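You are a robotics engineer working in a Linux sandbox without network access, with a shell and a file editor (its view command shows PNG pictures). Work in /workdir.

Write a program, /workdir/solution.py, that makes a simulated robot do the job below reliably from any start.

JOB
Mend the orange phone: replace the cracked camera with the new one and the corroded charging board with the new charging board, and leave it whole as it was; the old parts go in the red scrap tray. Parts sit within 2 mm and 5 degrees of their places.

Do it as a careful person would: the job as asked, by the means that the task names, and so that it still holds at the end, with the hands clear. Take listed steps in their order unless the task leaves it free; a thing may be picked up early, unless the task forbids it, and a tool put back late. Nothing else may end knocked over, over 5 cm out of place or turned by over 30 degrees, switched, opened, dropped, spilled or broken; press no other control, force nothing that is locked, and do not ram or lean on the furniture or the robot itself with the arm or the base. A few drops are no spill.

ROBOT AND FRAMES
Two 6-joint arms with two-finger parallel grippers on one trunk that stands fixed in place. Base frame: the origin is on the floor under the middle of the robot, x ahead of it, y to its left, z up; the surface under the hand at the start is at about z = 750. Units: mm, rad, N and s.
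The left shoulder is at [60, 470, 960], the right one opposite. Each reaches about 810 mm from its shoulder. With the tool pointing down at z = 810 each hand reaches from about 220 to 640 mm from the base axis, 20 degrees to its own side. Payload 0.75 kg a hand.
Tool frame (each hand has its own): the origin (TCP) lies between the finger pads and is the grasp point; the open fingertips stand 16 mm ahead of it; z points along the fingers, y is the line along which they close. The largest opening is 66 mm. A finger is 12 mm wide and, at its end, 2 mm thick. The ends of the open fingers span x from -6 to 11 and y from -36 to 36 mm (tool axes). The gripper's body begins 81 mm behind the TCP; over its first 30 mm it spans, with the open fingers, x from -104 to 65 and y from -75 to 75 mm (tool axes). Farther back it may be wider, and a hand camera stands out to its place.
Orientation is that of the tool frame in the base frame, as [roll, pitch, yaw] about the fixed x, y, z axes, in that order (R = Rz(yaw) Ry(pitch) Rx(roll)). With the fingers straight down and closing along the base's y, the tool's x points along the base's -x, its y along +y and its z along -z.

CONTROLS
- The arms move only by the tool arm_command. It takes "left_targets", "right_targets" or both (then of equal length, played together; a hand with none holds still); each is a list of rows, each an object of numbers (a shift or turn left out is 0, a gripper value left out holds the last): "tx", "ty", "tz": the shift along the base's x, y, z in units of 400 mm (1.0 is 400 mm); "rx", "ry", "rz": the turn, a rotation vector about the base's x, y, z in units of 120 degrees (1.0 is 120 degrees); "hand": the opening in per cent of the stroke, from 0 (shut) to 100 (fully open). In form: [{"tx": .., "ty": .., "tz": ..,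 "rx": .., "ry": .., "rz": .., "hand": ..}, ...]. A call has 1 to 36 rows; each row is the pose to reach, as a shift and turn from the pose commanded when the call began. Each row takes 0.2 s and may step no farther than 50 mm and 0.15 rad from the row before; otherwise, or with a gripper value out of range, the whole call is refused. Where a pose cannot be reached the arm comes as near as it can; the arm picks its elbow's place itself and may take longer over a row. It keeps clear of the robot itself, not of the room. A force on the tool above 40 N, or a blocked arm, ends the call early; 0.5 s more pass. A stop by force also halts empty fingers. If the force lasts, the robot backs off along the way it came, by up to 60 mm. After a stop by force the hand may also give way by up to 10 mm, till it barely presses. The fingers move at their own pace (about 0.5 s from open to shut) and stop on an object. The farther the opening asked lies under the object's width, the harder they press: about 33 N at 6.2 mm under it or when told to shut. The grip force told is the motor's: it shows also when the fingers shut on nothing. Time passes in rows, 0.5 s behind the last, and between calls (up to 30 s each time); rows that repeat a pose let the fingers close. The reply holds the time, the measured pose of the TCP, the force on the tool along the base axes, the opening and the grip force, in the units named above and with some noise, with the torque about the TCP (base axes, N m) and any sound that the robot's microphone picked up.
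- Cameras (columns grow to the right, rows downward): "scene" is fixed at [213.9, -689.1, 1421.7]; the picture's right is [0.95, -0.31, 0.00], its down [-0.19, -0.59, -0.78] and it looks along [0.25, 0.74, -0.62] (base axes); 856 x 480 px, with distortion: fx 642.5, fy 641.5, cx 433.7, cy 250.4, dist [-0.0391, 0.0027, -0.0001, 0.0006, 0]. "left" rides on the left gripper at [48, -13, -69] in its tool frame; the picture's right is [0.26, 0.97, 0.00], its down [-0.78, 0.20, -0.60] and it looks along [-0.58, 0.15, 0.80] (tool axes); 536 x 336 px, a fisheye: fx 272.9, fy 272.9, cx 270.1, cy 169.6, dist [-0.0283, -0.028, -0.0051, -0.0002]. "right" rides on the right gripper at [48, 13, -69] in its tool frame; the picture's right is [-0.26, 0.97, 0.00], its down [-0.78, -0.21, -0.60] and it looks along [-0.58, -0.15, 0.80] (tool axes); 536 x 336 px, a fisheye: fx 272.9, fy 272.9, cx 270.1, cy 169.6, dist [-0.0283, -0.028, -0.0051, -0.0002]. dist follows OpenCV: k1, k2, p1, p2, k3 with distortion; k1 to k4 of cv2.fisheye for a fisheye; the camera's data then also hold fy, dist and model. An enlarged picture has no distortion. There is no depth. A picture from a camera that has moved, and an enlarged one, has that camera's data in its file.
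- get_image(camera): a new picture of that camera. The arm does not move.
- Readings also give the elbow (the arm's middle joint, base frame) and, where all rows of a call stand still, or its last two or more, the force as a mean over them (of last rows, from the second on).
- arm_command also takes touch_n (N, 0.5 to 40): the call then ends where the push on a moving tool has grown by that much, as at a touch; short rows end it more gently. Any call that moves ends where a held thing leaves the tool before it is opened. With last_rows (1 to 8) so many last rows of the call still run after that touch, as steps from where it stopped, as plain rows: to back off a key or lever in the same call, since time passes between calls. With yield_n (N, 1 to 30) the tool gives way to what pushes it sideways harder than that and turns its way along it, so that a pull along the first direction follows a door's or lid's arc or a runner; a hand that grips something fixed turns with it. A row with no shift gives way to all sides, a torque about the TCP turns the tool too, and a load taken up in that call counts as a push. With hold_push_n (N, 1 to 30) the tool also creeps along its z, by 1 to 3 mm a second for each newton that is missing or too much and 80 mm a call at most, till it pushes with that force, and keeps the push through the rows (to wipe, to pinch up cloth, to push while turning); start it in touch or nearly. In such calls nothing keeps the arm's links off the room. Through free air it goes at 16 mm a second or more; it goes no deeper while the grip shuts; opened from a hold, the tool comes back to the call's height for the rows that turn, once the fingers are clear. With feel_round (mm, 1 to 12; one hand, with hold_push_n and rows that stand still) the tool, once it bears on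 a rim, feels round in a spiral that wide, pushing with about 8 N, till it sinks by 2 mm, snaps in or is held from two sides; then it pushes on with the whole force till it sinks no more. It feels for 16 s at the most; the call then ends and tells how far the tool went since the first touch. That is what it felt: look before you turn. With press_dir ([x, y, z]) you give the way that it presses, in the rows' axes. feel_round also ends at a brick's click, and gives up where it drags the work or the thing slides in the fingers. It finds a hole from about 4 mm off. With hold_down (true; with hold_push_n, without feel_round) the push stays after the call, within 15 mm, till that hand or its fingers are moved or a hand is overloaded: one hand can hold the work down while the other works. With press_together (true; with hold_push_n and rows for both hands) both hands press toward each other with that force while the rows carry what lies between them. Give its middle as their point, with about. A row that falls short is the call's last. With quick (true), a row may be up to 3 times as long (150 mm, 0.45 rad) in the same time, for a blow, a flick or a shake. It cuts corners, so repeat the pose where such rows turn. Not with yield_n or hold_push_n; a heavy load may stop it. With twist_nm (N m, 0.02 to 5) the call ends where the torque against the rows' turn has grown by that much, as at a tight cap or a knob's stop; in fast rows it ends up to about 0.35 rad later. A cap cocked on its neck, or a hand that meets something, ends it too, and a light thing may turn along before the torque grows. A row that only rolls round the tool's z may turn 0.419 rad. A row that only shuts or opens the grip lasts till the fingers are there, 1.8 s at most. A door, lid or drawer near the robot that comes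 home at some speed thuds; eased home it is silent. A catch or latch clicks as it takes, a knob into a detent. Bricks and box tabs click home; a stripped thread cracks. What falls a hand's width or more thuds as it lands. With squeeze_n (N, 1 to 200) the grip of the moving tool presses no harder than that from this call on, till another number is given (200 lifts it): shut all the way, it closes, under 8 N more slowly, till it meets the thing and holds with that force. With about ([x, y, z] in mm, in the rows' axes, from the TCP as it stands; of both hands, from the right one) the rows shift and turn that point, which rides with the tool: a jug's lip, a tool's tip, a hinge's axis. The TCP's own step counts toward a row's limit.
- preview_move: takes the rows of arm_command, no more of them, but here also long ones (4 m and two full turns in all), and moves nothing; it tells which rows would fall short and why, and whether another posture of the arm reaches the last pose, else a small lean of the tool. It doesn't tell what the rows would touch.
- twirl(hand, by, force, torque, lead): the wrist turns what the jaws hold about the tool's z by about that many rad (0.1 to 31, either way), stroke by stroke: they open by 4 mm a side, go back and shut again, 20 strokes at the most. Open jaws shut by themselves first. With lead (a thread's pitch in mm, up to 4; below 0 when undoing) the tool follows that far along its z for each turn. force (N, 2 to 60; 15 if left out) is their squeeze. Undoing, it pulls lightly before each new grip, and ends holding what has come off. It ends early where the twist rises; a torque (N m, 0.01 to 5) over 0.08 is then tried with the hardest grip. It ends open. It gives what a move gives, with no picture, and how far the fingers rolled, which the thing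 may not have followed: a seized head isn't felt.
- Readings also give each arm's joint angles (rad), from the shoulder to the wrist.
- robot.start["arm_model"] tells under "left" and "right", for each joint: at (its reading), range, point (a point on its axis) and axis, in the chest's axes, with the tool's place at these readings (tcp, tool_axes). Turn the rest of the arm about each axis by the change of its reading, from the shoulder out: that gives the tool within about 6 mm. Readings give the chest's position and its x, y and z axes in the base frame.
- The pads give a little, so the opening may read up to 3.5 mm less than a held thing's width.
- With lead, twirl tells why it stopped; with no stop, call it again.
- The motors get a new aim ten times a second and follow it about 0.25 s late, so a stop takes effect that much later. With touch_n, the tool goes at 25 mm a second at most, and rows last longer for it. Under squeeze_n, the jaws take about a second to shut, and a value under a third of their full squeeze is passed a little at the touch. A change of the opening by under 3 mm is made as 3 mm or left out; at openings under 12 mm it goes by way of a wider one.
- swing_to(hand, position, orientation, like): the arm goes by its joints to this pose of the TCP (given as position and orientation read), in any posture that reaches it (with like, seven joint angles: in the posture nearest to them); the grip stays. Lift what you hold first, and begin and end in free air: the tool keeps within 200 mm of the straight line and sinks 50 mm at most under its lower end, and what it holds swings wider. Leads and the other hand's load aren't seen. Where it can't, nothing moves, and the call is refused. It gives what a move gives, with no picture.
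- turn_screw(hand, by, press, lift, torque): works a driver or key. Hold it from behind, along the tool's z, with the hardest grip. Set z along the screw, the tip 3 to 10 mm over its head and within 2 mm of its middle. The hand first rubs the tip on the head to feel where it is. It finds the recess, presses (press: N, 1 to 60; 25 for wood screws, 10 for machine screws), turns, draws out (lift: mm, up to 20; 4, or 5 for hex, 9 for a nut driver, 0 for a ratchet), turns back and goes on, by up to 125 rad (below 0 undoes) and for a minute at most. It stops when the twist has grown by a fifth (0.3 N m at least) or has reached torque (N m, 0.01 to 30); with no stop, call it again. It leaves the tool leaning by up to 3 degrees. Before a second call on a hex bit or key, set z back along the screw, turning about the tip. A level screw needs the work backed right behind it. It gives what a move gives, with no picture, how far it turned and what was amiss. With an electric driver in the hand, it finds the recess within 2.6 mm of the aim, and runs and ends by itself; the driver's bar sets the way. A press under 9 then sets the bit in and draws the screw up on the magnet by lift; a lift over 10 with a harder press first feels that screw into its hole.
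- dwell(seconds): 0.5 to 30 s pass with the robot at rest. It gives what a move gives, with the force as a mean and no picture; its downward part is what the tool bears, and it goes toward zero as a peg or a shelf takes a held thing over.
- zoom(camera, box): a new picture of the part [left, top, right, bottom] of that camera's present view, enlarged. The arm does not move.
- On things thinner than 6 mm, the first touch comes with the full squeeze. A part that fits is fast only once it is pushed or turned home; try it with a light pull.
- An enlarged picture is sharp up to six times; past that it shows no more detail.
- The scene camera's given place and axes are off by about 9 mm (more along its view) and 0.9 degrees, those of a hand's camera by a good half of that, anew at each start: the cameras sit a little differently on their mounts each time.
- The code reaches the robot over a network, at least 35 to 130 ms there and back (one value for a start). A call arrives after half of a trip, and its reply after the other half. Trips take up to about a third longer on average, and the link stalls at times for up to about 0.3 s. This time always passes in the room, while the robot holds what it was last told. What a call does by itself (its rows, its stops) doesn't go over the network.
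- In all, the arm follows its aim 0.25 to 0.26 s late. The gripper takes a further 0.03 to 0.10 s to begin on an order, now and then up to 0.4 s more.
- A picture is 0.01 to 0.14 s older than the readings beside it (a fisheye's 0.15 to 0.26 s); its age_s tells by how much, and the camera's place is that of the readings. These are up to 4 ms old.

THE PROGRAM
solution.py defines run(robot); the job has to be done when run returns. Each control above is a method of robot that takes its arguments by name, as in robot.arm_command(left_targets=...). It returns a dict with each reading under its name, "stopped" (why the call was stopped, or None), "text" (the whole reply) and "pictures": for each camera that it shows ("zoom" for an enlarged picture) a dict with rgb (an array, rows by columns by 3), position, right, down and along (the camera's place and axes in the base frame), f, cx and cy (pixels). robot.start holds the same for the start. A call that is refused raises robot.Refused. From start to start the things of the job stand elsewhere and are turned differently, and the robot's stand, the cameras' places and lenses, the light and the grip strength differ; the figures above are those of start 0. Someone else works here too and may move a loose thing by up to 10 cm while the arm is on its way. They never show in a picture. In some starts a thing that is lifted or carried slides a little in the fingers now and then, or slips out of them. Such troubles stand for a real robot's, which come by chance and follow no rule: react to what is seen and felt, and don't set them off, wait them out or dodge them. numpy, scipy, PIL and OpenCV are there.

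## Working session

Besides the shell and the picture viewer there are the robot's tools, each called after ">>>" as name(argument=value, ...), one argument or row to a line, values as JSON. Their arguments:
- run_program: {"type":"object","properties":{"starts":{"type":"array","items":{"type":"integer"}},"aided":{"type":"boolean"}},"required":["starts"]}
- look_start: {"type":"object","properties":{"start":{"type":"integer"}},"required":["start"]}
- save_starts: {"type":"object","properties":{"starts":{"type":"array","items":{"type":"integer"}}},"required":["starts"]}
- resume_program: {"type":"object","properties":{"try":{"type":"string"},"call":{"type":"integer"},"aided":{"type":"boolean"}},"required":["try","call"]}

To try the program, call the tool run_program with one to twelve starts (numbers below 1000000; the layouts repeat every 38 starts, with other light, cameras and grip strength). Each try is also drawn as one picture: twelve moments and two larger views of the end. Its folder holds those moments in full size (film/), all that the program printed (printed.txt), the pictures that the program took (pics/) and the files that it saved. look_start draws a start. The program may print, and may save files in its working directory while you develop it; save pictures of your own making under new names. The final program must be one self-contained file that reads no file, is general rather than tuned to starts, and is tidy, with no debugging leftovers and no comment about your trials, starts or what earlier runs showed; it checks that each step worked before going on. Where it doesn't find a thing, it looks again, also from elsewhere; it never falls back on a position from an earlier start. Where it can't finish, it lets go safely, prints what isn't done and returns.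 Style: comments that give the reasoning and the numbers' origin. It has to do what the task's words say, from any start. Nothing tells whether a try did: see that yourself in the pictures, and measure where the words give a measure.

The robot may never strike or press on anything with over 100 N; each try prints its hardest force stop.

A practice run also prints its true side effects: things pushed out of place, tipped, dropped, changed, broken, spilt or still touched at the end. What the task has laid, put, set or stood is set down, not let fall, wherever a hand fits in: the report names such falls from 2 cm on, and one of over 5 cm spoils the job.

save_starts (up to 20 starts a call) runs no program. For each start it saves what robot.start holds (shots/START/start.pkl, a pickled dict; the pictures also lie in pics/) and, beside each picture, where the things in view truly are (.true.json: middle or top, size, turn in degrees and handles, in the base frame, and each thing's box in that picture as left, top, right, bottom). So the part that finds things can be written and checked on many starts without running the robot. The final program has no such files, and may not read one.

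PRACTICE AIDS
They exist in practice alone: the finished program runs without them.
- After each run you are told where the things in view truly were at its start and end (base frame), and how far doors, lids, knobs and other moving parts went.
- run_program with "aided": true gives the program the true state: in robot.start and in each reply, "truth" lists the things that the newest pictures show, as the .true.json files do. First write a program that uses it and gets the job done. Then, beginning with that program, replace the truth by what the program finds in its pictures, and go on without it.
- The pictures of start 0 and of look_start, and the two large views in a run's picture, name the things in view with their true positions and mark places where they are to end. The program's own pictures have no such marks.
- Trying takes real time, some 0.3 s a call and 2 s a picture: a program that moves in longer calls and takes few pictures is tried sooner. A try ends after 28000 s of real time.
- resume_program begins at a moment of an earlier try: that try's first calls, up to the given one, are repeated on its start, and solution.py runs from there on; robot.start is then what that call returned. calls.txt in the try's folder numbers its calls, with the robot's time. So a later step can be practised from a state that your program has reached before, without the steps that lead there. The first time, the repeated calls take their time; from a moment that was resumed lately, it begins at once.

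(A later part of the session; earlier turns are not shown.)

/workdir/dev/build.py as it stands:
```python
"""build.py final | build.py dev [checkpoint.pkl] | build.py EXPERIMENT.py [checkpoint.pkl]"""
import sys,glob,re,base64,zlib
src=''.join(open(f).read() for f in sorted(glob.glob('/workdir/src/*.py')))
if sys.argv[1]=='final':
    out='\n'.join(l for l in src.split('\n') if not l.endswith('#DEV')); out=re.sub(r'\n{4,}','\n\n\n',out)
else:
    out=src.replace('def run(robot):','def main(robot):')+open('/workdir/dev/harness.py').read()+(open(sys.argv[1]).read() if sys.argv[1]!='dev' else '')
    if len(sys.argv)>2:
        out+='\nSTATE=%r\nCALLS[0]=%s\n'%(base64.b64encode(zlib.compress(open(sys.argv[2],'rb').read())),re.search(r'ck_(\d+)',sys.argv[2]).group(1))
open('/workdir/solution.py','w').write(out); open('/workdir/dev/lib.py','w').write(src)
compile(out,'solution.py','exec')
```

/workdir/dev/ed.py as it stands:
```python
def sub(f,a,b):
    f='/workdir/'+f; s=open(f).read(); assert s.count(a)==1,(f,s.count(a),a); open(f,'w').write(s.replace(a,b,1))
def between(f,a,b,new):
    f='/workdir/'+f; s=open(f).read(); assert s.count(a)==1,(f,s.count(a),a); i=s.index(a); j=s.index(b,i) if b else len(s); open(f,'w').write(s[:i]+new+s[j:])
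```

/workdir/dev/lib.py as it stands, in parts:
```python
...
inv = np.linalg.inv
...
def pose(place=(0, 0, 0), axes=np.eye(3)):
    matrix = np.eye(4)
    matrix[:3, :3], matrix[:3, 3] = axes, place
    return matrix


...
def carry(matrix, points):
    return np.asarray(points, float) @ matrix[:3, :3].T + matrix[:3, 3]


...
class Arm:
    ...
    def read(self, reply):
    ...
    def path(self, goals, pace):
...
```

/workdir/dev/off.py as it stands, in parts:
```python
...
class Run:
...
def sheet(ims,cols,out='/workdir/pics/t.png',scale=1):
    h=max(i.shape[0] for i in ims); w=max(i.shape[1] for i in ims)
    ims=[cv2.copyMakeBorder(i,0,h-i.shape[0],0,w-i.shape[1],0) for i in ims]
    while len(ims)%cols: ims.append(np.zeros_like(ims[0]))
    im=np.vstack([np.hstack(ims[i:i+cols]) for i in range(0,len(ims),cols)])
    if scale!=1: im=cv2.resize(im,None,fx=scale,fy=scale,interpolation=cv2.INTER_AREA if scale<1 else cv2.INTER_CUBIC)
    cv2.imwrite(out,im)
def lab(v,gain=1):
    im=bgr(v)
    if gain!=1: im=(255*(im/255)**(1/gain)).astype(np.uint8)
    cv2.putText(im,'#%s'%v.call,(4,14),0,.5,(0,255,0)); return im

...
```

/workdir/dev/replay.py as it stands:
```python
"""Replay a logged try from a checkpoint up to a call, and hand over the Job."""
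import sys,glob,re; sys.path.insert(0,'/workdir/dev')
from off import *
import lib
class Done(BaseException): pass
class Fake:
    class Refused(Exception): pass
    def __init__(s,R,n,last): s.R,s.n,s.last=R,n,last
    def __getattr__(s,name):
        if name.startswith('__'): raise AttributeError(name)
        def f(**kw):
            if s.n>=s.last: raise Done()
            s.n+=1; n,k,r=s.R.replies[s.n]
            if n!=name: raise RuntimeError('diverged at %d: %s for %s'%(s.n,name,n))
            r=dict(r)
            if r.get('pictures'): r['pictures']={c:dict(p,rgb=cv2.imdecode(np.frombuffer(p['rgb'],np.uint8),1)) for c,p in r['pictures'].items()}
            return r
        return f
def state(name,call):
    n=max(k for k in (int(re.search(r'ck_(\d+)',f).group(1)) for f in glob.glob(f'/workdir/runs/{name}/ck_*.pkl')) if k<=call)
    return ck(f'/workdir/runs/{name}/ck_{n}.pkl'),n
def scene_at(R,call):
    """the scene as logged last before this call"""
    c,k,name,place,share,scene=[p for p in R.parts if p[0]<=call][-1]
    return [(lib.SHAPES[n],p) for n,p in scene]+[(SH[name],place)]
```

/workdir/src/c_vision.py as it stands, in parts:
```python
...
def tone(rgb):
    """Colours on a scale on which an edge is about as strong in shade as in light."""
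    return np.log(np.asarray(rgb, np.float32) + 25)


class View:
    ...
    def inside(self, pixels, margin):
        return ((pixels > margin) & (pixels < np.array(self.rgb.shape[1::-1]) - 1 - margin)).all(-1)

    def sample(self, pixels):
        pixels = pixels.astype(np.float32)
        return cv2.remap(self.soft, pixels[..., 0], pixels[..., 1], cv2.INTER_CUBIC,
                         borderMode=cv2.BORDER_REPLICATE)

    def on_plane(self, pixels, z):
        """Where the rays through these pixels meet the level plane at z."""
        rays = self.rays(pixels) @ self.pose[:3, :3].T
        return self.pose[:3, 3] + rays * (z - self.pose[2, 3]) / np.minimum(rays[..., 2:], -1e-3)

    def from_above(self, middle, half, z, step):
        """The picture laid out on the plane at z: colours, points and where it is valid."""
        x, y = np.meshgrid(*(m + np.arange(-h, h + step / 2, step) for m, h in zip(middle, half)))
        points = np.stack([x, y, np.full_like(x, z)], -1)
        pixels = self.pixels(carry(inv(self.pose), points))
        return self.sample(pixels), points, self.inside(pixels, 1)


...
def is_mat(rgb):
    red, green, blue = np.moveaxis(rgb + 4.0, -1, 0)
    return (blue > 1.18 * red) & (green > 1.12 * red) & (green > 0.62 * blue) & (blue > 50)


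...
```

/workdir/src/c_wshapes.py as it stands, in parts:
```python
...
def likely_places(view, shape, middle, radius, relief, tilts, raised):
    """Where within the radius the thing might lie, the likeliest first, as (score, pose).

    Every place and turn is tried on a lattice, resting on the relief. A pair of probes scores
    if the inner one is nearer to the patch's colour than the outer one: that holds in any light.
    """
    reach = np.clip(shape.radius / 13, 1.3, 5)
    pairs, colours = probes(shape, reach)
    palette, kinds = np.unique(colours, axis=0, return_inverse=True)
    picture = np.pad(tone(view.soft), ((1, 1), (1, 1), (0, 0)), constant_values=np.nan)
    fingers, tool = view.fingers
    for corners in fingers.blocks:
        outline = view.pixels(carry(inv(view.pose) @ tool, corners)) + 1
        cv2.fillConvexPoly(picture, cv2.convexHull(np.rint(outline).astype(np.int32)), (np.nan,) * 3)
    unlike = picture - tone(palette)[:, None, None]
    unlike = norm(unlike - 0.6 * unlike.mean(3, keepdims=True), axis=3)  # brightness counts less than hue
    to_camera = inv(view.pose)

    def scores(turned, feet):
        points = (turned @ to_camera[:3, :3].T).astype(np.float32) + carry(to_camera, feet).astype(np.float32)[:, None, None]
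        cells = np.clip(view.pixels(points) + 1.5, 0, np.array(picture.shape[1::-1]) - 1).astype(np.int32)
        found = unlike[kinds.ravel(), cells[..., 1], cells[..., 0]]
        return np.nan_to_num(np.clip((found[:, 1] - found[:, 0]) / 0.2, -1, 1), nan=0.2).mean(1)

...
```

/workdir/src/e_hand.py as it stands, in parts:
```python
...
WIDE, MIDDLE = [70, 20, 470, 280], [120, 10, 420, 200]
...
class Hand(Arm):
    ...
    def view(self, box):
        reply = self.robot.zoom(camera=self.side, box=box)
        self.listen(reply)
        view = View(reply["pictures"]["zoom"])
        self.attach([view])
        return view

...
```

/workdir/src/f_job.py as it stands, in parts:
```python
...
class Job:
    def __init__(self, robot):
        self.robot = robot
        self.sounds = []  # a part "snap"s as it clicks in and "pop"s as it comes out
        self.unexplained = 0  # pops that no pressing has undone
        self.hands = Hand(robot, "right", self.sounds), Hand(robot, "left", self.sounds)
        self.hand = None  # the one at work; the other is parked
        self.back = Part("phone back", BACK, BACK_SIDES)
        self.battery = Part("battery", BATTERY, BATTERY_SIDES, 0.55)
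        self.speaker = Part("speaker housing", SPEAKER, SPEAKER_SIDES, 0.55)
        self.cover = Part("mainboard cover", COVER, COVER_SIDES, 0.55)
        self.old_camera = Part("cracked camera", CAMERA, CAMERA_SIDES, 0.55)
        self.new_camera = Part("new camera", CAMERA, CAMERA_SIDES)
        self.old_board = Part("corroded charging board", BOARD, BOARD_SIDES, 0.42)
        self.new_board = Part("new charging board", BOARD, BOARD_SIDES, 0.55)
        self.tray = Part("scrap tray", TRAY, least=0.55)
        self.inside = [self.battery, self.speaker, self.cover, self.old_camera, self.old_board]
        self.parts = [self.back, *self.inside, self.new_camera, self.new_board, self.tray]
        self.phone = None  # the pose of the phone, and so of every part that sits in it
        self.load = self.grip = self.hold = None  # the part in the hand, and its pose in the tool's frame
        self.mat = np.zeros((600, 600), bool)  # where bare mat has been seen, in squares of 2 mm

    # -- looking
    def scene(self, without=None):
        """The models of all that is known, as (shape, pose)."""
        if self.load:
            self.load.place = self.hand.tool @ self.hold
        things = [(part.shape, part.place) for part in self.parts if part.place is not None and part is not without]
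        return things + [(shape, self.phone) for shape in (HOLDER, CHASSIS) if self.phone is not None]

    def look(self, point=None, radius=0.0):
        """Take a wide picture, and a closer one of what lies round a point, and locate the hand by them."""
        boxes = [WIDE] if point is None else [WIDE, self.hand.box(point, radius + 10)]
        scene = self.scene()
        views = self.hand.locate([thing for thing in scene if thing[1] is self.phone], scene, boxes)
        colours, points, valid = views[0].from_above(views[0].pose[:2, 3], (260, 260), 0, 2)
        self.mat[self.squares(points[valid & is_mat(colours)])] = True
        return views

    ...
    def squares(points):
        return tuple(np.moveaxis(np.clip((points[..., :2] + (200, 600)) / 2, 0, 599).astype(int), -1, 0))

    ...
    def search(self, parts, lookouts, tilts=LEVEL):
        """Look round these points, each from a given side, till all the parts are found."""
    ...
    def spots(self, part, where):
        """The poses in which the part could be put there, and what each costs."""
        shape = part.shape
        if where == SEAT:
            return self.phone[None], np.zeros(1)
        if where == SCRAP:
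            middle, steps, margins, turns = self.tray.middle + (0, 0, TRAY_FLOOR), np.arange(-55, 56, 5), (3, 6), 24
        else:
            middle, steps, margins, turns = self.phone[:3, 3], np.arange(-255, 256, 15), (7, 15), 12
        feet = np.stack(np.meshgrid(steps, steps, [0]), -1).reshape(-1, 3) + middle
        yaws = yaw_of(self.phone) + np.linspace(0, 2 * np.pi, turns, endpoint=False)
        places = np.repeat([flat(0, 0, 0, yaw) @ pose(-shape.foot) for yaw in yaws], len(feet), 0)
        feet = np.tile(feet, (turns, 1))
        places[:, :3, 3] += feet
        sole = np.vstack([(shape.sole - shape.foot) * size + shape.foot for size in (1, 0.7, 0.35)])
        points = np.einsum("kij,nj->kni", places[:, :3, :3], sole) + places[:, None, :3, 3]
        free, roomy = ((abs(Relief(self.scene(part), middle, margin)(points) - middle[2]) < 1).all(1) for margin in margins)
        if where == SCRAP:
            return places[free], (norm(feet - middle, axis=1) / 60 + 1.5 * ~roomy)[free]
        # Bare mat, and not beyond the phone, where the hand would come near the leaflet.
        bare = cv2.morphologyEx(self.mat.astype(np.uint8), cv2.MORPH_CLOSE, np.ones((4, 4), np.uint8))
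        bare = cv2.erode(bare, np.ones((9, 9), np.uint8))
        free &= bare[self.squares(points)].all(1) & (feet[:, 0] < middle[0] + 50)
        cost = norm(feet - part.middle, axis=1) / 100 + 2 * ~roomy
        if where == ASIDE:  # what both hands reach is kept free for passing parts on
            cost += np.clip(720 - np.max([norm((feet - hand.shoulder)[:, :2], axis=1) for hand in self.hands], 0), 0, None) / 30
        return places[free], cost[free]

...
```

```bash
cd /workdir && show(){ awk -F'[][]' -v a=$2 -v b=$3 '$2>=a && $2<=b' runs/019_start$1/out.txt | cut -c1-190; echo; }; show 3 405 560 | grep -v -E "spot|squares|located"
```

```text
[407] inspected new camera [-104.95  102.65    1.33] yaw 61.3 tilt 10.5 |true [-106.  103.    0.] 62 12 0.98
[407] PLAN in the phone right grip [51. 17.] 0 lean 18 new camera [51.  17.  32.7] yaw -0.0 tilt 0.0 off [-0.  0.  0.]  8.0
[416] see new camera [-105.13  102.75    1.34] yaw 61.3 tilt 10.6 |true [-106.  103.    0.] 62 12 0.79
[419] see new camera [-105.14  102.78    1.36] yaw 60.9 tilt 10.6 |true [-106.  103.    0.] 62 12 0.77
[426]       settle 6 [-1.05 -0.08 -1.33] [-0.26  0.27  0.23]
[427]    down [ 2.07 -0.7   1.75] [ 0.07 -0.42 -0.24]
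[430]       settle 3 [-0.4  -0.02  0.15] [-0.34  0.3   0.49]
[431] gripped 10.9 [-0.1  -0.01 -0.  ]
[433] load new camera [-104.61  102.76    1.74] yaw 60.7 tilt 10.5 |true [-105.  102.    1.] 62 12 0.81 [ 0.25 -0.11  0.11  0.07  0.1  -0.02]
[437] load new camera [-103.89  103.24   15.9 ] yaw 60.6 tilt 10.5 |true [-105.  103.   15.] 62 12 0.84 [ 0.09  0.01 -0.09  0.11  0.17 -0.01]
[440] load new camera [51.5  16.97 45.55] yaw -0.0 tilt 0.2 off [ 0.5  -0.03 12.85] |true [52. 17. 46.] 0 1 0.74 [-0.17  0.03  0.21  0.04 -0.32 -0.01]
[441]       settle 0 [-0.43 -0.41 -1.34] [-0.02  0.18 -0.12]
[443] load new camera [51.39 17.19 40.87] yaw 0.1 tilt 0.5 off [0.39 0.19 8.17] |true [51. 17. 41.] 0 2 0.85 [-0.07  0.05  0.09  0.09 -0.01 -0.01]
[454]       settle 10 [ 0.68  0.86 -0.28] [-0.1   0.45  0.24]
[455] sunk new camera [50.88 16.25 34.17] yaw -0.2 tilt 0.5 off [-0.12 -0.75  1.47] |true [51. 17. 41.] 0 2 0.00
[456] bear 5 [ 0.17 -0.11 -0.36] [9.4 8.2 7.4]
[457] bear 9 [-0.82 -0.5  -0.56] [-5.3 -6.3  9.7]
[458] bear 14 [-0.64 -0.68 -0.87] [-0.2 -3.2 14.4]
[459] bear 20 [-0.89 -0.77 -1.55] [ 7.6  2.9 18.8]
[462] load new camera [50.48 16.58 33.87] yaw -2.0 tilt 2.9 off [-0.52 -0.42  1.17] |true [50. 16. 35.] -2 0 0.74 [ 0.79  0.04  0.24 -0.1  -0.28  0.  ]
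[465] load new camera [53.21 16.71 46.03] yaw -0.2 tilt 0.3 off [ 2.21 -0.29 13.33] |true [53. 17. 47.] 0 3 0.60 [-0.01  0.04  0.03 -0.05 -0.26 -0.  ]
[470]       settle 4 [-0.11 -0.18  0.4 ] [-0.21  0.12 -0.09]
[472] load new camera [51.16 17.21 39.96] yaw 0.1 tilt 0.6 off [0.16 0.21 7.26] |true [51. 17. 41.] 0 3 0.75 [-0.09  0.02  0.12 -0.09 -0.33  0.  ]
[483]       settle 10 [ 0.02  1.14 -1.95] [-0.1   0.33  0.21]
[484] sunk new camera [52.58 17.34 36.36] yaw -0.1 tilt 0.8 off [1.58 0.34 3.66] |true [51. 17. 41.] 0 3 1.00
[485] bear 5 [-1.48 -0.78 -2.59] [-9.6 -9.2  4.5]
[486] bear 9 [-1.49 -1.04 -2.98] [-7.9 -7.2  7.6]
[487] bear 14 [-1.33 -1.2  -3.2 ] [ 4.9  1.3 12.9]
[488] bear 20 [-1.36 -1.35 -3.3 ] [ 7.5  0.7 17.3]
[491] load new camera [50.4  16.66 33.53] yaw -1.5 tilt 2.6 off [-0.6  -0.34  0.83] |true [50. 17. 35.] -1 0 0.75 [ 0.09 -0.02  0.24 -0.05 -0.34  0.  ]
[498]       settle 1 [0.22 0.83 0.36] [ 0.18 -0.11  0.14]
[500] bear 9 [-1.92 -0.31 -0.16] [-6.7 -6.8 10.7]
[501] bear 15 [-1.83 -0.52 -0.21] [-4.  -6.1 14.9]
[502] bear 22 [-1.2  -0.97 -0.57] [ 7.3  2.5 21.9]
[505] MISHAP the new camera does not click in
[514] inspected new camera [51.22 17.1  34.09] yaw -1.3 tilt 1.0 off [0.22 0.1  1.39] |true [51. 17. 34.] -2 0 0.94
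[514] PLAN in the phone right grip [51. 17.] 0 lean 18 new camera [51.  17.  32.7] yaw -0.0 tilt 0.0 off [-0.  0.  0.]  5.0
[517] see new camera [51.13 17.23 34.07] yaw -1.3 tilt 1.0 off [0.13 0.23 1.37] |true [51. 17. 34.] -2 0 0.86
[520] see new camera [51.12 17.12 34.06] yaw -1.7 tilt 1.0 off [0.12 0.12 1.36] |true [51. 17. 34.] -2 0 0.79
[522]       settle 1 [-0.22  0.26  0.05] [-0.02  0.57 -0.12]
[523]    down [ 0.35 -0.84  0.05] [-0.09 -0.46  0.11]
[523]       settle 0 [-0.35  0.84 -0.05] [ 0.09  0.46 -0.11]
[524] gripped 10.5 [-0.01  0.51  0.3 ]
[526] load new camera [51.1  17.   34.67] yaw -1.6 tilt 1.2 off [0.1  0.   1.97] |true [51. 17. 35.] -2 1 0.85 [ 0.15  0.13 -0.   -0.07 -0.17  0.  ]
[530] load new camera [52.11 16.99 47.68] yaw -1.8 tilt 1.3 off [ 1.11 -0.01 14.98] |true [52. 17. 48.] -2 1 0.58 [-0.29 -0.02  0.19 -0.13  0.04  0.01]
[533] load new camera [51.31 17.43 46.  ] yaw -0.2 tilt 0.2 off [ 0.31  0.43 13.3 ] |true [51. 17. 46.] -1 1 0.72 [ 0.26 -0.   -0.21 -0.03  0.01  0.  ]
[535]       settle 1 [-0.35 -0.53  0.61] [-0.2   0.11 -0.03]
[537] load new camera [51.33 17.6  39.16] yaw 0.0 tilt 0.3 off [0.33 0.6  6.46] |true [51. 17. 39.] 0 1 0.74 [ 0.08 -0.01 -0.1  -0.06 -0.07  0.  ]
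[548]       settle 10 [-0.1  -0.07  1.44] [-0.26  0.43  0.07]
[549] sunk new camera [51.38 17.01 33.98] yaw -0.2 tilt 0.5 off [0.38 0.01 1.28] |true [51. 17. 39.] 0 1 0.00
[550]    TEXT ['heard: snap']
[550] bear 5 [-0.31 -0.04 -1.18] [4.6 2.6 4.9]
[554] see new camera [50.95 16.96 32.7 ] yaw -2.2 tilt 0.0 off [-0.05 -0.04 -0.  ] |true [51. 17. 33.] -1 0 0.84
[554] ==== STEP 6 corroded charging board in the scrap tray real 1109
[554] PLAN down on the way right grip [-48.   0.] 0 lean 0 corroded charging board [-89.99  75.01  -0.  ] yaw 0.0 tilt 0.0  13.8
[557] see corroded charging board [-21.96  -0.    32.8 ] yaw 0.1 tilt 0.0 off [-0.11 -0.   -0.  ] |true [-22.   0.  33.] 0 0 0.85
[560] see corroded charging board [-21.94  -0.01  32.79] yaw 0.1 tilt 0.0 off [-0.09 -0.01 -0.01] |true [-22.   0.  33.] 0 0 0.83
```

```bash
cd /workdir && show(){ awk -F'[][]' -v a=$2 -v b=$3 '$2>=a && $2<=b' runs/019_start$1/out.txt | cut -c1-190; echo; }; show 3 320 407 | grep -E "PLAN|laid|MISHAP|inspected|settle"; ls runs/019_start3/ck*; cat > /tmp/a3.py <<'E'
import sys,re; sys.path.insert(0,'/workdir/dev')
from replay import *
job,n=state('019_start3',330); R=Run('019_start3')
P=job.phone[:3,3]
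def pic(m):
    im=np.repeat((m.T[::-1]*200).astype(np.uint8)[...,None],3,2).copy()
    return im
bare = cv2.morphologyEx(job.mat.astype(np.uint8), cv2.MORPH_CLOSE, np.ones((4, 4), np.uint8))
im=np.zeros((600,600,3),np.uint8); im[bare>0]=(100,60,0); im[job.mat]=(200,160,90)
for sh,p in job.scene():
    for b in sh.blocks:
        c=carry(p,b); q=np.array(job.squares(c)).T[:,::-1]; cv2.polylines(im,[cv2.convexHull(q.astype(np.int32))],True,(0,0,255))
q=job.squares(P+(-105,103,0)); cv2.circle(im,(int(q[1]),int(q[0])),3,(0,255,0))
c=job.squares(P); im=im[c[0]-110:c[0]+100,c[1]-120:c[1]+120][::-1,::-1]
im=cv2.resize(im,None,fx=2.5,fy=2.5,interpolation=cv2.INTER_NEAREST)
sheet([im,lab(R.views[407])],2)
E
python3 /tmp/a3.py
```

```text
[322] PLAN down on the way left grip [51. 17.] 0 lean 0 new camera [-104.99  105.01   -0.  ] yaw 0.0 tilt 0.0  10.6
[334]       settle 4 [ 0.51  0.04 -0.64] [ 0.07 -0.28 -0.06]
[339]       settle 4 [ 0.25 -0.32  0.62] [-0.14 -0.31 -0.02]
[350]       settle 0 [-0.21 -0.27 -0.52] [-0.02  0.06 -0.15]
[351] laid 2.4088773856145664
[353] MISHAP the new camera has come to rest on something
[364] inspected new camera [-104.64  105.4     1.58] yaw 0.3 tilt 17.2 |true [-105.  105.    0.] 0 17 0.92
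[364] PLAN down on the way left grip [51. 17.] -90 lean 18 new camera [-104.99  105.01   -0.  ] yaw 60.0 tilt 0.0  13.0
[377]       settle 5 [-0.18 -0.14 -1.16] [-0.07  0.21  0.05]
[380]       settle 2 [ 0.77 -0.    0.6 ] [-0.09 -0.08 -0.16]
[393]       settle 2 [ 0.18  0.42 -0.19] [0.29 0.07 0.01]
[394] laid 2.445986814833674
[396] MISHAP the new camera has come to rest on something
[407] inspected new camera [-104.95  102.65    1.33] yaw 61.3 tilt 10.5 |true [-106.  103.    0.] 62 12 0.98
[407] PLAN in the phone right grip [51. 17.] 0 lean 18 new camera [51.  17.  32.7] yaw -0.0 tilt 0.0 off [-0.  0.  0.]  8.0
runs/019_start3/ck_114.pkl
runs/019_start3/ck_139.pkl
runs/019_start3/ck_176.pkl
runs/019_start3/ck_322.pkl
runs/019_start3/ck_54.pkl
runs/019_start3/ck_554.pkl
runs/019_start3/ck_621.pkl
runs/019_start3/ck_660.pkl
runs/019_start3/ck_700.pkl
runs/019_start3/ck_734.pkl
runs/019_start3/ck_809.pkl
runs/019_start3/ck_84.pkl
```

View /workdir/pics/t.png

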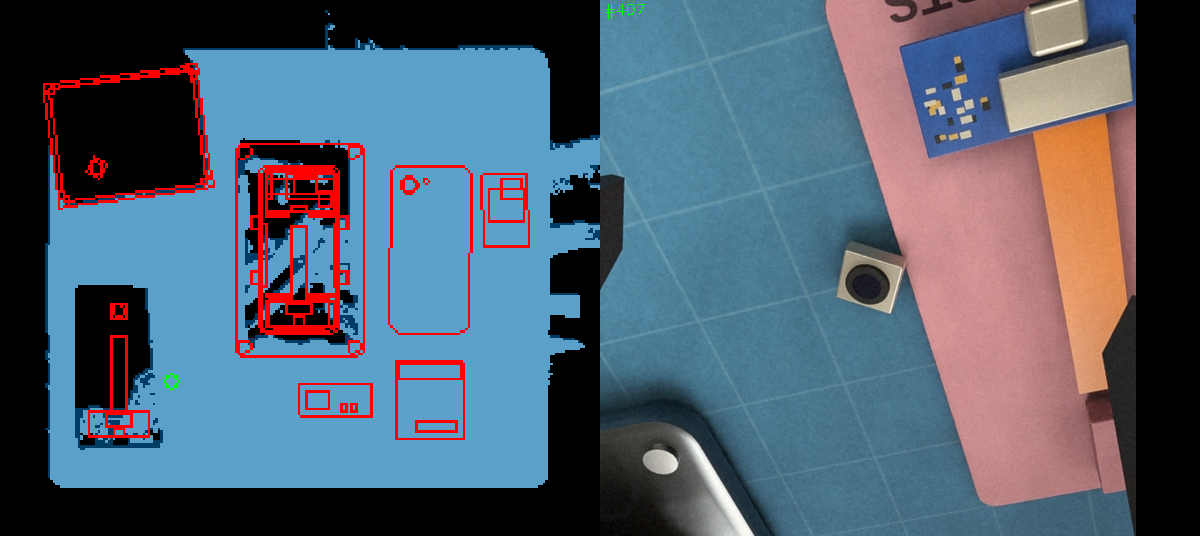

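```bash
cd /workdir && show(){ awk -F'[][]' -v a=$2 -v b=$3 '$2>=a && $2<=b' runs/019_start$1/out.txt | cut -c1-190; echo; }; show 8 280 325 | grep -v -E "spot|squares"; show 8 392 425 | grep -v -E "spot|squares|located|settle"
```

```text
[280] gripped 18.6 [-0.1  -0.01 -0.1 ]
[282] located left [337.5  -11.83  17.85] [-0.02  0.44  0.05] [ 0.03 -0.02  0.01] 0.96
[282] load corroded charging board [-90.27  75.84   0.06] yaw -0.3 tilt 0.4 |true [-91.  76.   0.] 0 0 0.90 [ 0.42  0.1  -0.03  0.18 -0.11 -0.26]
[286] located left [337.05 -11.67  30.03] [ 0.2  -0.03  0.13] [-0.03  0.05  0.03] 0.97
[286] load corroded charging board [-90.6   76.08  12.03] yaw -0.2 tilt 0.3 |true [-91.  76.  12.] 0 0 0.89 [ 0.16  0.01 -0.17  0.02 -0.05  0.01]
[286] MISHAP a place is out of the arm's reach
[291] located left [338.07 -12.09  37.62] [-0.19 -0.27 -0.01] [-0.    0.02  0.03] 0.94
[291] load corroded charging board [-89.58  75.56  19.83] yaw -0.2 tilt 0.6 |true [-90.  76.  20.] 0 0 0.92 [-0.1  -0.01  0.04  0.06 -0.03 -0.01]
[294] located left [337.35 -11.55  39.96] [-0.08  0.24 -0.21] [ 0.03 -0.04 -0.02] 0.96
[294] load corroded charging board [-90.54  76.32  22.07] yaw 0.1 tilt 0.4 |true [-91.  76.  22.] 0 0 0.91 [-0.1  -0.    0.11  0.1   0.04 -0.01]
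[296]       settle 1 [-0.3   0.77  0.16] [ 0.03 -0.08  0.18]
[297] laid -0.02497763013670351
[301] located left [338.09 -11.83  38.81] [-0.03 -0.09 -0.02] [ 0.01 -0.01  0.  ] 0.95
[301] see corroded charging board [-89.7   74.36   0.02] yaw 0.2 tilt 0.0 |true [-90.  74.   0.] 0 0 0.86
[301] PLAN in the scrap tray left grip [-48.   0.] 0 lean 12 corroded charging board [ 81.03 159.6    3.97] yaw 0.0 tilt 0.0  3.0
[305] located left [339.11 -12.29  42.77] [ 0.45 -0.83  0.7 ] [-0.46 -0.08 -0.06] 0.96
[305] see corroded charging board [-89.59  74.37   0.  ] yaw 0.1 tilt 0.1 |true [-90.  74.   0.] 0 0 0.89
[308] located left [338.64 -14.87  31.47] [ 0.14 -0.03  0.44] [-0.12 -0.03 -0.04] 0.96
[308] see corroded charging board [-89.41  74.39  -0.07] yaw 0.1 tilt 0.1 |true [-90.  74.   0.] 0 0 0.90
[311]       settle 2 [ 0.41 -0.13  0.85] [-0.32 -0.09  0.12]
[312]    down [-0.22  0.18  0.23] [ 0.21 -0.04 -0.21]
[312]       settle 0 [ 0.22 -0.18 -0.23] [-0.21  0.04  0.21]
[313] gripped 18.6 [-0.08 -0.01 -0.09]
[315] located left [338.26 -12.99  18.82] [ 0.3   0.06 -0.13] [ 0.05 -0.07  0.04] 0.95
[315] load corroded charging board [-89.02  74.7   -0.37] yaw -0.0 tilt 0.2 |true [-90.  75.   0.] 0 0 0.83 [ 0.19  0.05  0.01 -0.15  0.17  0.07]
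[319] located left [339.04 -15.    33.56] [-0.31  0.11 -0.31] [-0.03  0.03 -0.06] 0.96
[319] load corroded charging board [-88.33  72.75  14.57] yaw 0.1 tilt 0.6 |true [-89.  73.  15.] 0 0 0.90 [-0.12  0.12  0.02  0.05 -0.33  0.11]
[322] located left [509.37  64.37  51.  ] [ 1.44 -7.25  2.69] [0.36 0.56 0.29] 0.96
[322] load corroded charging board [ 81.9  152.19  31.57] yaw 0.2 tilt 0.8 |true [ 82. 153.  31.] 0 1 0.93 [ 0.09 -0.02 -0.05  0.08  0.02  0.04]
[322] see scrap tray [ 70.14 144.5   -0.07] yaw 89.9 tilt 0.1 |true [ 70. 145.   0.] 0 0 0.98
[324]       settle 1 [-0.14  0.64  0.52] [0.25 0.   0.27]
[325] laid 0.7616216477868463

[393] load mainboard cover [  29.11 -164.66    1.74] yaw 89.9 tilt 0.9 |true [  30. -165.    0.] 90 0 0.97 [-0.07  0.    0.34 -0.14  0.24 -0.11]
[397] load mainboard cover [  29.63 -164.12   15.17] yaw 89.9 tilt 0.8 |true [  30. -165.   14.] 90 0 0.92 [ 0.06 -0.02 -0.06  0.    0.05 -0.05]
[398]    TEXT ['stopped in row 7 (right hand): the held thing left the tool; the commanded pose is now the measured one']
[398] MISHAP stopped in row 7 (right hand): the held thing left the tool; the commanded pose is now the measured one
[410] inspected mainboard cover [  27.71 -156.38    3.53] yaw 75.3 tilt 8.4 |true [  28. -157.    0.] 76 8 0.93
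[410] PLAN in the phone right grip [46.  0.] 0 lean 0 mainboard cover [46.   0.  33.1] yaw 0.0 tilt 0.0 off [-0.  0. -0.]  1.5
[414] see mainboard cover [  27.78 -156.26    3.49] yaw 75.6 tilt 8.4 |true [  28. -157.    0.] 76 8 0.78
[417] see mainboard cover [  27.83 -156.16    3.39] yaw 75.6 tilt 8.3 |true [  28. -157.    0.] 76 8 0.80
[420]    down [-0.21 -1.55 -0.56] [-0.14  0.06 -0.1 ]
[421] gripped 57.0 [0.4  0.21 0.19]
[423] load mainboard cover [  28.63 -155.91    3.8 ] yaw 75.6 tilt 8.3 |true [  29. -157.    0.] 76 9 0.85 [ 0.33 -0.02  0.16 -0.78 -0.29  0.08]
```

```bash
cd /workdir && cat > /tmp/a4.py <<'E'
import sys,re; import numpy as np
np.set_printoptions(precision=2,suppress=True,linewidth=200)
rows=[]
for s in (0,1,2,3,5,6,7,8,9,10,13,14):
    L=open('/workdir/runs/019_start%d/out.txt'%s).read().split('\n')
    for i,l in enumerate(L):
        if 'PLAN' in l: pl=l
        m=re.match(r'\[(\d+)\] gripped (\S+) \[(.*)\]',l)
        if m:
            d=np.array(m.group(3).split(),float); st=np.array(re.search(r'settle \d+ \[(.*?)\]',L[i-1]).group(1).split(),float)
            ld=[x for x in L[i:i+4] if '] load' in x]; dz=np.array(re.findall(r'\[([^\[]*?)\]$',ld[0])[0].split(),float) if ld else np.zeros(6)
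            rows.append((re.search(r'lean \d+ (\w+ \w+)',pl).group(1)[:14].split(' [')[0],int(re.search(r'lean (\d+)',pl).group(1)),-st[2],d[2],dz[2],float(m.group(2)),s,m.group(1)))
for r in sorted(rows):
    if 'camera' in r[0] or abs(r[3])>0.8: print('%s lean %d above %.2f rise %.2f loadz %.2f open %.1f %d/%s'%r)
E
python3 /tmp/a4.py
```

```text
Traceback (most recent call last):
  File "/tmp/a4.py", line 10, in <module>
    d=np.array(m.group(3).split(),float); st=np.array(re.search(r'settle \d+ \[(.*?)\]',L[i-1]).group(1).split(),float)
                                                      ^^^^^^^^^^^^^^^^^^^^^^^^^^^^^^^^^^^^^^^^^^^^^^^
AttributeError: 'NoneType' object has no attribute 'group'
```

```bash
cd /workdir && sed -i "s/L\[i-1\])/[x for x in L[:i] if 'settle' in x][-1])/" /tmp/a4.py && python3 /tmp/a4.py
```

```text
Traceback (most recent call last):
  File "/tmp/a4.py", line 12, in <module>
    rows.append((re.search(r'lean \d+ (\w+ \w+)',pl).group(1)[:14].split(' [')[0],int(re.search(r'lean (\d+)',pl).group(1)),-st[2],d[2],dz[2],float(m.group(2)),s,m.group(1)))
                 ^^^^^^^^^^^^^^^^^^^^^^^^^^^^^^^^^^^^^^^^^
AttributeError: 'NoneType' object has no attribute 'group'
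```

```bash
cd /workdir && sed -i "s/(\\\\w+ \\\\w+)/(.*)/" /tmp/a4.py && python3 /tmp/a4.py
```

```text
cracked camera lean 6 above -0.50 rise -0.03 loadz 0.07 open 10.8 5/251
cracked camera lean 6 above 0.43 rise 0.19 loadz -0.10 open 10.9 6/169
cracked camera lean 12 above 0.76 rise -0.01 loadz 0.10 open 10.7 7/161
cracked camera lean 18 above -0.55 rise 0.19 loadz 0.05 open 10.5 3/306
cracked camera lean 18 above -0.40 rise 0.39 loadz -0.07 open 10.5 3/199
cracked camera lean 18 above 0.22 rise 3.58 loadz 0.00 open 0.0 3/247
cracked camera lean 18 above 0.46 rise 4.07 loadz 0.00 open 0.0 3/274
cracked camera lean 18 above 0.51 rise -0.12 loadz 0.09 open 10.8 1/176
cracked camera lean 18 above 0.53 rise 0.34 loadz 0.22 open 10.8 10/164
cracked camera lean 18 above 0.61 rise 0.09 loadz 0.06 open 10.6 8/173
cracked camera lean 24 above -0.24 rise 0.07 loadz 0.22 open 10.7 9/195
cracked camera lean 24 above 0.20 rise 0.12 loadz -0.42 open 10.6 13/166
cracked camera lean 24 above 0.43 rise 0.21 loadz 0.15 open 10.6 14/192
cracked camera lean 24 above 0.63 rise 0.22 loadz 0.20 open 10.8 0/168
cracked camera lean 24 above 0.76 rise 0.21 loadz -0.06 open 10.6 2/168
mainboard cove lean 0 above -0.30 rise 2.39 loadz -0.18 open 56.9 10/140
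mainboard cove lean 6 above 0.22 rise 1.19 loadz -0.11 open 56.8 9/149
mainboard cove lean 6 above 0.33 rise -0.91 loadz 0.40 open 56.9 2/139
new camera lean 0 above -0.62 rise -0.28 loadz -0.12 open 10.9 3/340
new camera lean 0 above -0.58 rise -0.68 loadz 0.57 open 10.8 5/277
new camera lean 0 above 0.56 rise 0.28 loadz 0.37 open 10.9 6/205
new camera lean 12 above -0.30 rise 0.58 loadz 0.31 open 10.9 13/229
new camera lean 12 above 0.38 rise -0.29 loadz -0.30 open 10.7 7/204
new camera lean 18 above -0.77 rise 0.28 loadz 0.39 open 10.8 10/193
new camera lean 18 above -0.63 rise -0.03 loadz 0.05 open 10.8 0/206
new camera lean 18 above -0.60 rise 0.00 loadz 0.26 open 10.9 3/381
new camera lean 18 above -0.15 rise -0.00 loadz 0.11 open 10.9 3/431
new camera lean 18 above 0.05 rise 0.30 loadz -0.00 open 10.5 3/524
new camera lean 18 above 0.08 rise 0.60 loadz -0.33 open 10.7 9/233
new camera lean 18 above 0.12 rise 0.51 loadz -0.01 open 10.6 14/229
new camera lean 18 above 0.15 rise 0.00 loadz 0.02 open 10.6 8/202
new camera lean 18 above 0.44 rise -0.11 loadz 0.10 open 10.6 2/214
new camera lean 18 above 0.48 rise 0.68 loadz 0.78 open 10.9 1/202
```

```bash
cd /workdir && cat > /tmp/mkx.py <<'E'
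import sys,re; sys.path.insert(0,'/workdir/dev')
from off import *
R=Run('019_start3'); kw=R.replies[247][1]; print(kw)
open('/workdir/solution.py','w').write('''
import numpy as np
def run(robot):
    def shots():
        robot.zoom(camera='left',box=[218,70,318,140])
        robot.zoom(camera='scene',box=BOX)
    p=robot.get_image(camera='scene')['pictures']['scene']
    d=np.array([440,-3,753])-p['position']; u=p['cx']+p['f']*(d@p['right'])/(d@p['along']); v=p['cy']+p['f']*(d@p['down'])/(d@p['along'])
    BOX=[int(u-50),int(v-35),int(u+50),int(v+35)]
    shots()
    r=robot.arm_command(**%r); print(r['text'])
    shots()
'''%kw)
E
python3 /tmp/mkx.py
```

```text
{'left_targets': [{'tx': 0.008097018962327382, 'ty': 0.003188092542458136, 'tz': 0.016036565836236038, 'rx': -0.0043467710433719485, 'ry': -0.0023702707063331264, 'rz': 0.005826797376828493, 'hand': 0.0}, {'tx': 0.008097018962327382, 'ty': 0.003188092542458136, 'tz': 0.016036565836236038, 'rx': -0.0043467710433719485, 'ry': -0.0023702707063331264, 'rz': 0.005826797376828493, 'hand': 0.0}, {'tx': 0.008097018962327382, 'ty': 0.003188092542458136, 'tz': 0.016036565836236038, 'rx': -0.0043467710433719485, 'ry': -0.0023702707063331264, 'rz': 0.005826797376828493, 'hand': 0.0}]}
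```

>>> resume_program(
  try="019_start3",
  call=246,
  aided=true,
)

```text
start 3: the program ran to its end; ended at 401 s after 6 calls; force stops 0; side effects: ph camera old is still touched; picture: runs/020_start3/film.png
truly, at the start (base frame, mm): phone chassis middle [500.0, -94.0, 782.0], turned -90.0 degrees; new camera middle [451.0, 51.0, 764.0], turned -90.0 degrees; new charging board middle [389.0, 51.0, 763.0], turned -90.0 degrees; phone back middle [500.0, -94.0, 786.0], turned -90.0 degrees; red scrap tray top [590.0, 43.0, 754.0], turned -172.0 degrees; cleaning caddy middle [500.0, 247.0, 761.0], turned -90.0 degrees; scrap tray middle [590.0, 43.0, 760.0], turned -172.0 degrees; battery cell middle [375.0, -355.0, 763.0], turned -90.0 degrees; battery cell middle [375.0, -389.0, 763.0], turned -90.0 degrees; battery cell middle [375.0, -423.0, 763.0], turned -90.0 degrees; contact plate middle [490.0, -400.0, 762.0], turned -90.0 degrees; battery cell middle [375.0, -457.0, 763.0], turned -90.0 degrees; battery cell middle [375.0, -491.0, 763.0], turned -90.0 degrees
truly, at the end (base frame, mm): phone chassis middle [500.0, -94.0, 782.0], turned -90.0 degrees; new camera middle [451.0, 51.0, 764.0], turned -90.0 degrees; new charging board middle [389.0, 51.0, 763.0], turned -90.0 degrees; mainboard cover middle [531.0, -259.0, 753.0], turned 0.0 degrees; speaker housing middle [380.0, -123.0, 753.0], turned -90.0 degrees; slim battery middle [378.0, -199.0, 752.0], turned -90.0 degrees; phone back middle [500.0, -199.0, 753.0], turned -90.0 degrees; cracked camera middle [442.0, -4.0, 754.0], turned -89.0 degrees; corroded charging board middle [478.0, -94.0, 785.0], turned -90.0 degrees; red scrap tray top [590.0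, 43.0, 754.0], turned -172.0 degrees; scrap tray middle [590.0, 43.0, 760.0], turned -172.0 degrees; cleaning caddy middle [500.0, 247.0, 761.0], turned -90.0 degrees; battery cell middle [375.0, -355.0, 763.0], turned -90.0 degrees; battery cell middle [375.0, -389.0, 763.0], turned -90.0 degrees; battery cell middle [375.0, -423.0, 763.0], turned -90.0 degrees; battery cell middle [375.0, -457.0, 763.0], turned -90.0 degrees
clock: 400.3
left_position: [438.8, -12.6, 773.0]
left_orientation: [-3.134, 0.359, 3.107]
left_wrist_force: [5.1, -5.0, 0.2]
left_mean force: [3.74, -5.08, 0.09]
left_ft_torque: [-0.05, 0.04, -0.08]
left_opening: 10.5
left_finger_force: 33.4
left_joint angles: [0.998, 1.03, 0.0, 0.894, -0.339, 1.028, 1.11]
left_elbow: [216.0, 228.1, 1063.1]
right_position: [298.8, -300.3, 1044.2]
right_orientation: [-3.126, -0.018, 3.14]
right_wrist_force: [1.4, 0.3, -0.1]
right_mean force: [0.66, 0.61, -0.17]
right_ft_torque: [-0.01, -0.03, -0.05]
right_opening: 18.7
right_finger_force: 0.0
right_joint angles: [0.62, -0.201, 0.0, 1.845, -0.002, 1.522, 0.621]
right_elbow: [58.9, -471.1, 1266.0]
left joints allow a turn about the tool's z of: [4.014, -1.92]
chest position: [-0.1, -0.1, 960.0]
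chest axes: [[1.0, 0.0, 0.0], [0.0, 1.0, 0.0], [0.0, 0.0, 1.0]]
```

```bash
cd /workdir && cat > /tmp/e2.py <<'E'
import sys; sys.path.insert(0,'/workdir/dev')
from ed import *
sub('src/c_vision.py','''    def on_plane(self, pixels, z):
        """Where the rays through these pixels meet the level plane at z."""
        rays = self.rays(pixels) @ self.pose[:3, :3].T
        return self.pose[:3, 3] + rays * (z - self.pose[2, 3]) / np.minimum(rays[..., 2:], -1e-3)

    def from_above(self, middle, half, z, step):
        """The picture laid out on the plane at z: colours, points and where it is valid."""
        x, y = np.meshgrid(*(m + np.arange(-h, h + step / 2, step) for m, h in zip(middle, half)))
        points = np.stack([x, y, np.full_like(x, z)], -1)
        pixels = self.pixels(carry(inv(self.pose), points))
        return self.sample(pixels), points, self.inside(pixels, 1)
''','''    def without(self, things):
        """The picture with a border of one pixel; that and what these (shape, pose) hide is NaN."""
        picture = np.pad(self.soft, ((1, 1), (1, 1), (0, 0)), constant_values=np.nan)
        for shape, place in things:
            for corners in shape.blocks:
                outline = np.clip(self.pixels(carry(inv(self.pose) @ place, corners)) + 1, -1e4, 1e4)
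                cv2.fillConvexPoly(picture, cv2.convexHull(np.rint(outline).astype(np.int32)), (np.nan,) * 3)
        return picture

    def cells(self, points):
        """The rows and columns of that bordered picture for points in the camera's frame."""
        cells = np.clip(self.pixels(points) + 1.5, 0, np.array(self.rgb.shape[1::-1]) + 1).astype(np.int32)
        return cells[..., 1], cells[..., 0]
''')
sub('src/c_wshapes.py','''    picture = np.pad(tone(view.soft), ((1, 1), (1, 1), (0, 0)), constant_values=np.nan)
    fingers, tool = view.fingers
    for corners in fingers.blocks:
        outline = view.pixels(carry(inv(view.pose) @ tool, corners)) + 1
        cv2.fillConvexPoly(picture, cv2.convexHull(np.rint(outline).astype(np.int32)), (np.nan,) * 3)
    unlike = picture - tone(palette)[:, None, None]
''','''    unlike = tone(view.without([view.fingers])) - tone(palette)[:, None, None]
''')
sub('src/c_wshapes.py','''        cells = np.clip(view.pixels(points) + 1.5, 0, np.array(picture.shape[1::-1]) - 1).astype(np.int32)
        found = unlike[kinds.ravel(), cells[..., 1], cells[..., 0]]
''','''        found = unlike[(kinds.ravel(), *view.cells(points))]
''')
sub('src/f_job.py','''        self.mat = np.zeros((600, 600), bool)  # where bare mat has been seen, in squares of 2 mm
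''','''        self.mat = np.zeros((600, 600), int)  # the pictures' votes for bare mat, in squares of 2 mm
''')
sub('src/f_job.py','''        colours, points, valid = views[0].from_above(views[0].pose[:2, 3], (260, 260), 0, 2)
        self.mat[self.squares(points[valid & is_mat(colours)])] = True
''','''        steps = np.arange(-260, 261, 2)
        ground = np.stack(np.meshgrid(steps, steps, [0]), -1).reshape(-1, 3) + views[0].pose[:3, 3] * (1, 1, 0)
        colours = views[0].without(scene + [views[0].fingers])[views[0].cells(carry(inv(views[0].pose), ground))]
        self.mat[self.squares(ground)] += np.where(is_mat(colours), 2, -1) * np.isfinite(colours[:, 0])
''')
sub('src/f_job.py','cv2.morphologyEx(self.mat.astype(np.uint8),','cv2.morphologyEx((self.mat > 0).astype(np.uint8),')
E
python3 /tmp/e2.py; grep -n "on_plane\|from_above" src/*; python3 dev/build.py dev; cat > /tmp/a5.py <<'E'
import sys,re; sys.path.insert(0,'/workdir/dev')
from replay import *
def votes(name,last):
    R=Run(name); job,n=state(name,last); mat=np.zeros((600,600),int)
    for c in sorted(R.views):
        v=R.views[c]
        if c>last or not v.known or R.replies[c][1]['box']!=WIDE: continue
        scene=scene_at(R,c+1) if c>30 else []
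        steps = np.arange(-260, 261, 2)
        ground = np.stack(np.meshgrid(steps, steps, [0]), -1).reshape(-1, 3) + v.pose[:3, 3] * (1, 1, 0)
        colours = v.without(scene + [v.fingers])[v.cells(carry(inv(v.pose), ground))]
        mat[job.squares(ground)] += np.where(is_mat(colours), 2, -1) * np.isfinite(colours[:, 0])
    bare = cv2.morphologyEx((mat>0).astype(np.uint8), cv2.MORPH_CLOSE, np.ones((4, 4), np.uint8))
    im=np.zeros((600,600,3),np.uint8); im[mat==0]=60; im[bare>0]=(100,60,0); im[mat>0]=(200,160,90)
    for sh,p in job.scene():
        for b in sh.blocks[:3]:
            c=carry(p,b); q=np.array(job.squares(c)).T[:,::-1]; cv2.polylines(im,[cv2.convexHull(q.astype(np.int32))],True,(0,0,255))
    c=job.squares(job.phone[:3,3]); im=im[c[0]-110:c[0]+100,c[1]-120:c[1]+120][::-1,::-1]
    return cv2.resize(im,None,fx=1.5,fy=1.5,interpolation=cv2.INTER_NEAREST)
sheet([votes('019_start%d'%s,l) for l in (60,330) for s in (3,0,6,13)],4)
E
python3 /tmp/a5.py
```

```text
(no output)
```

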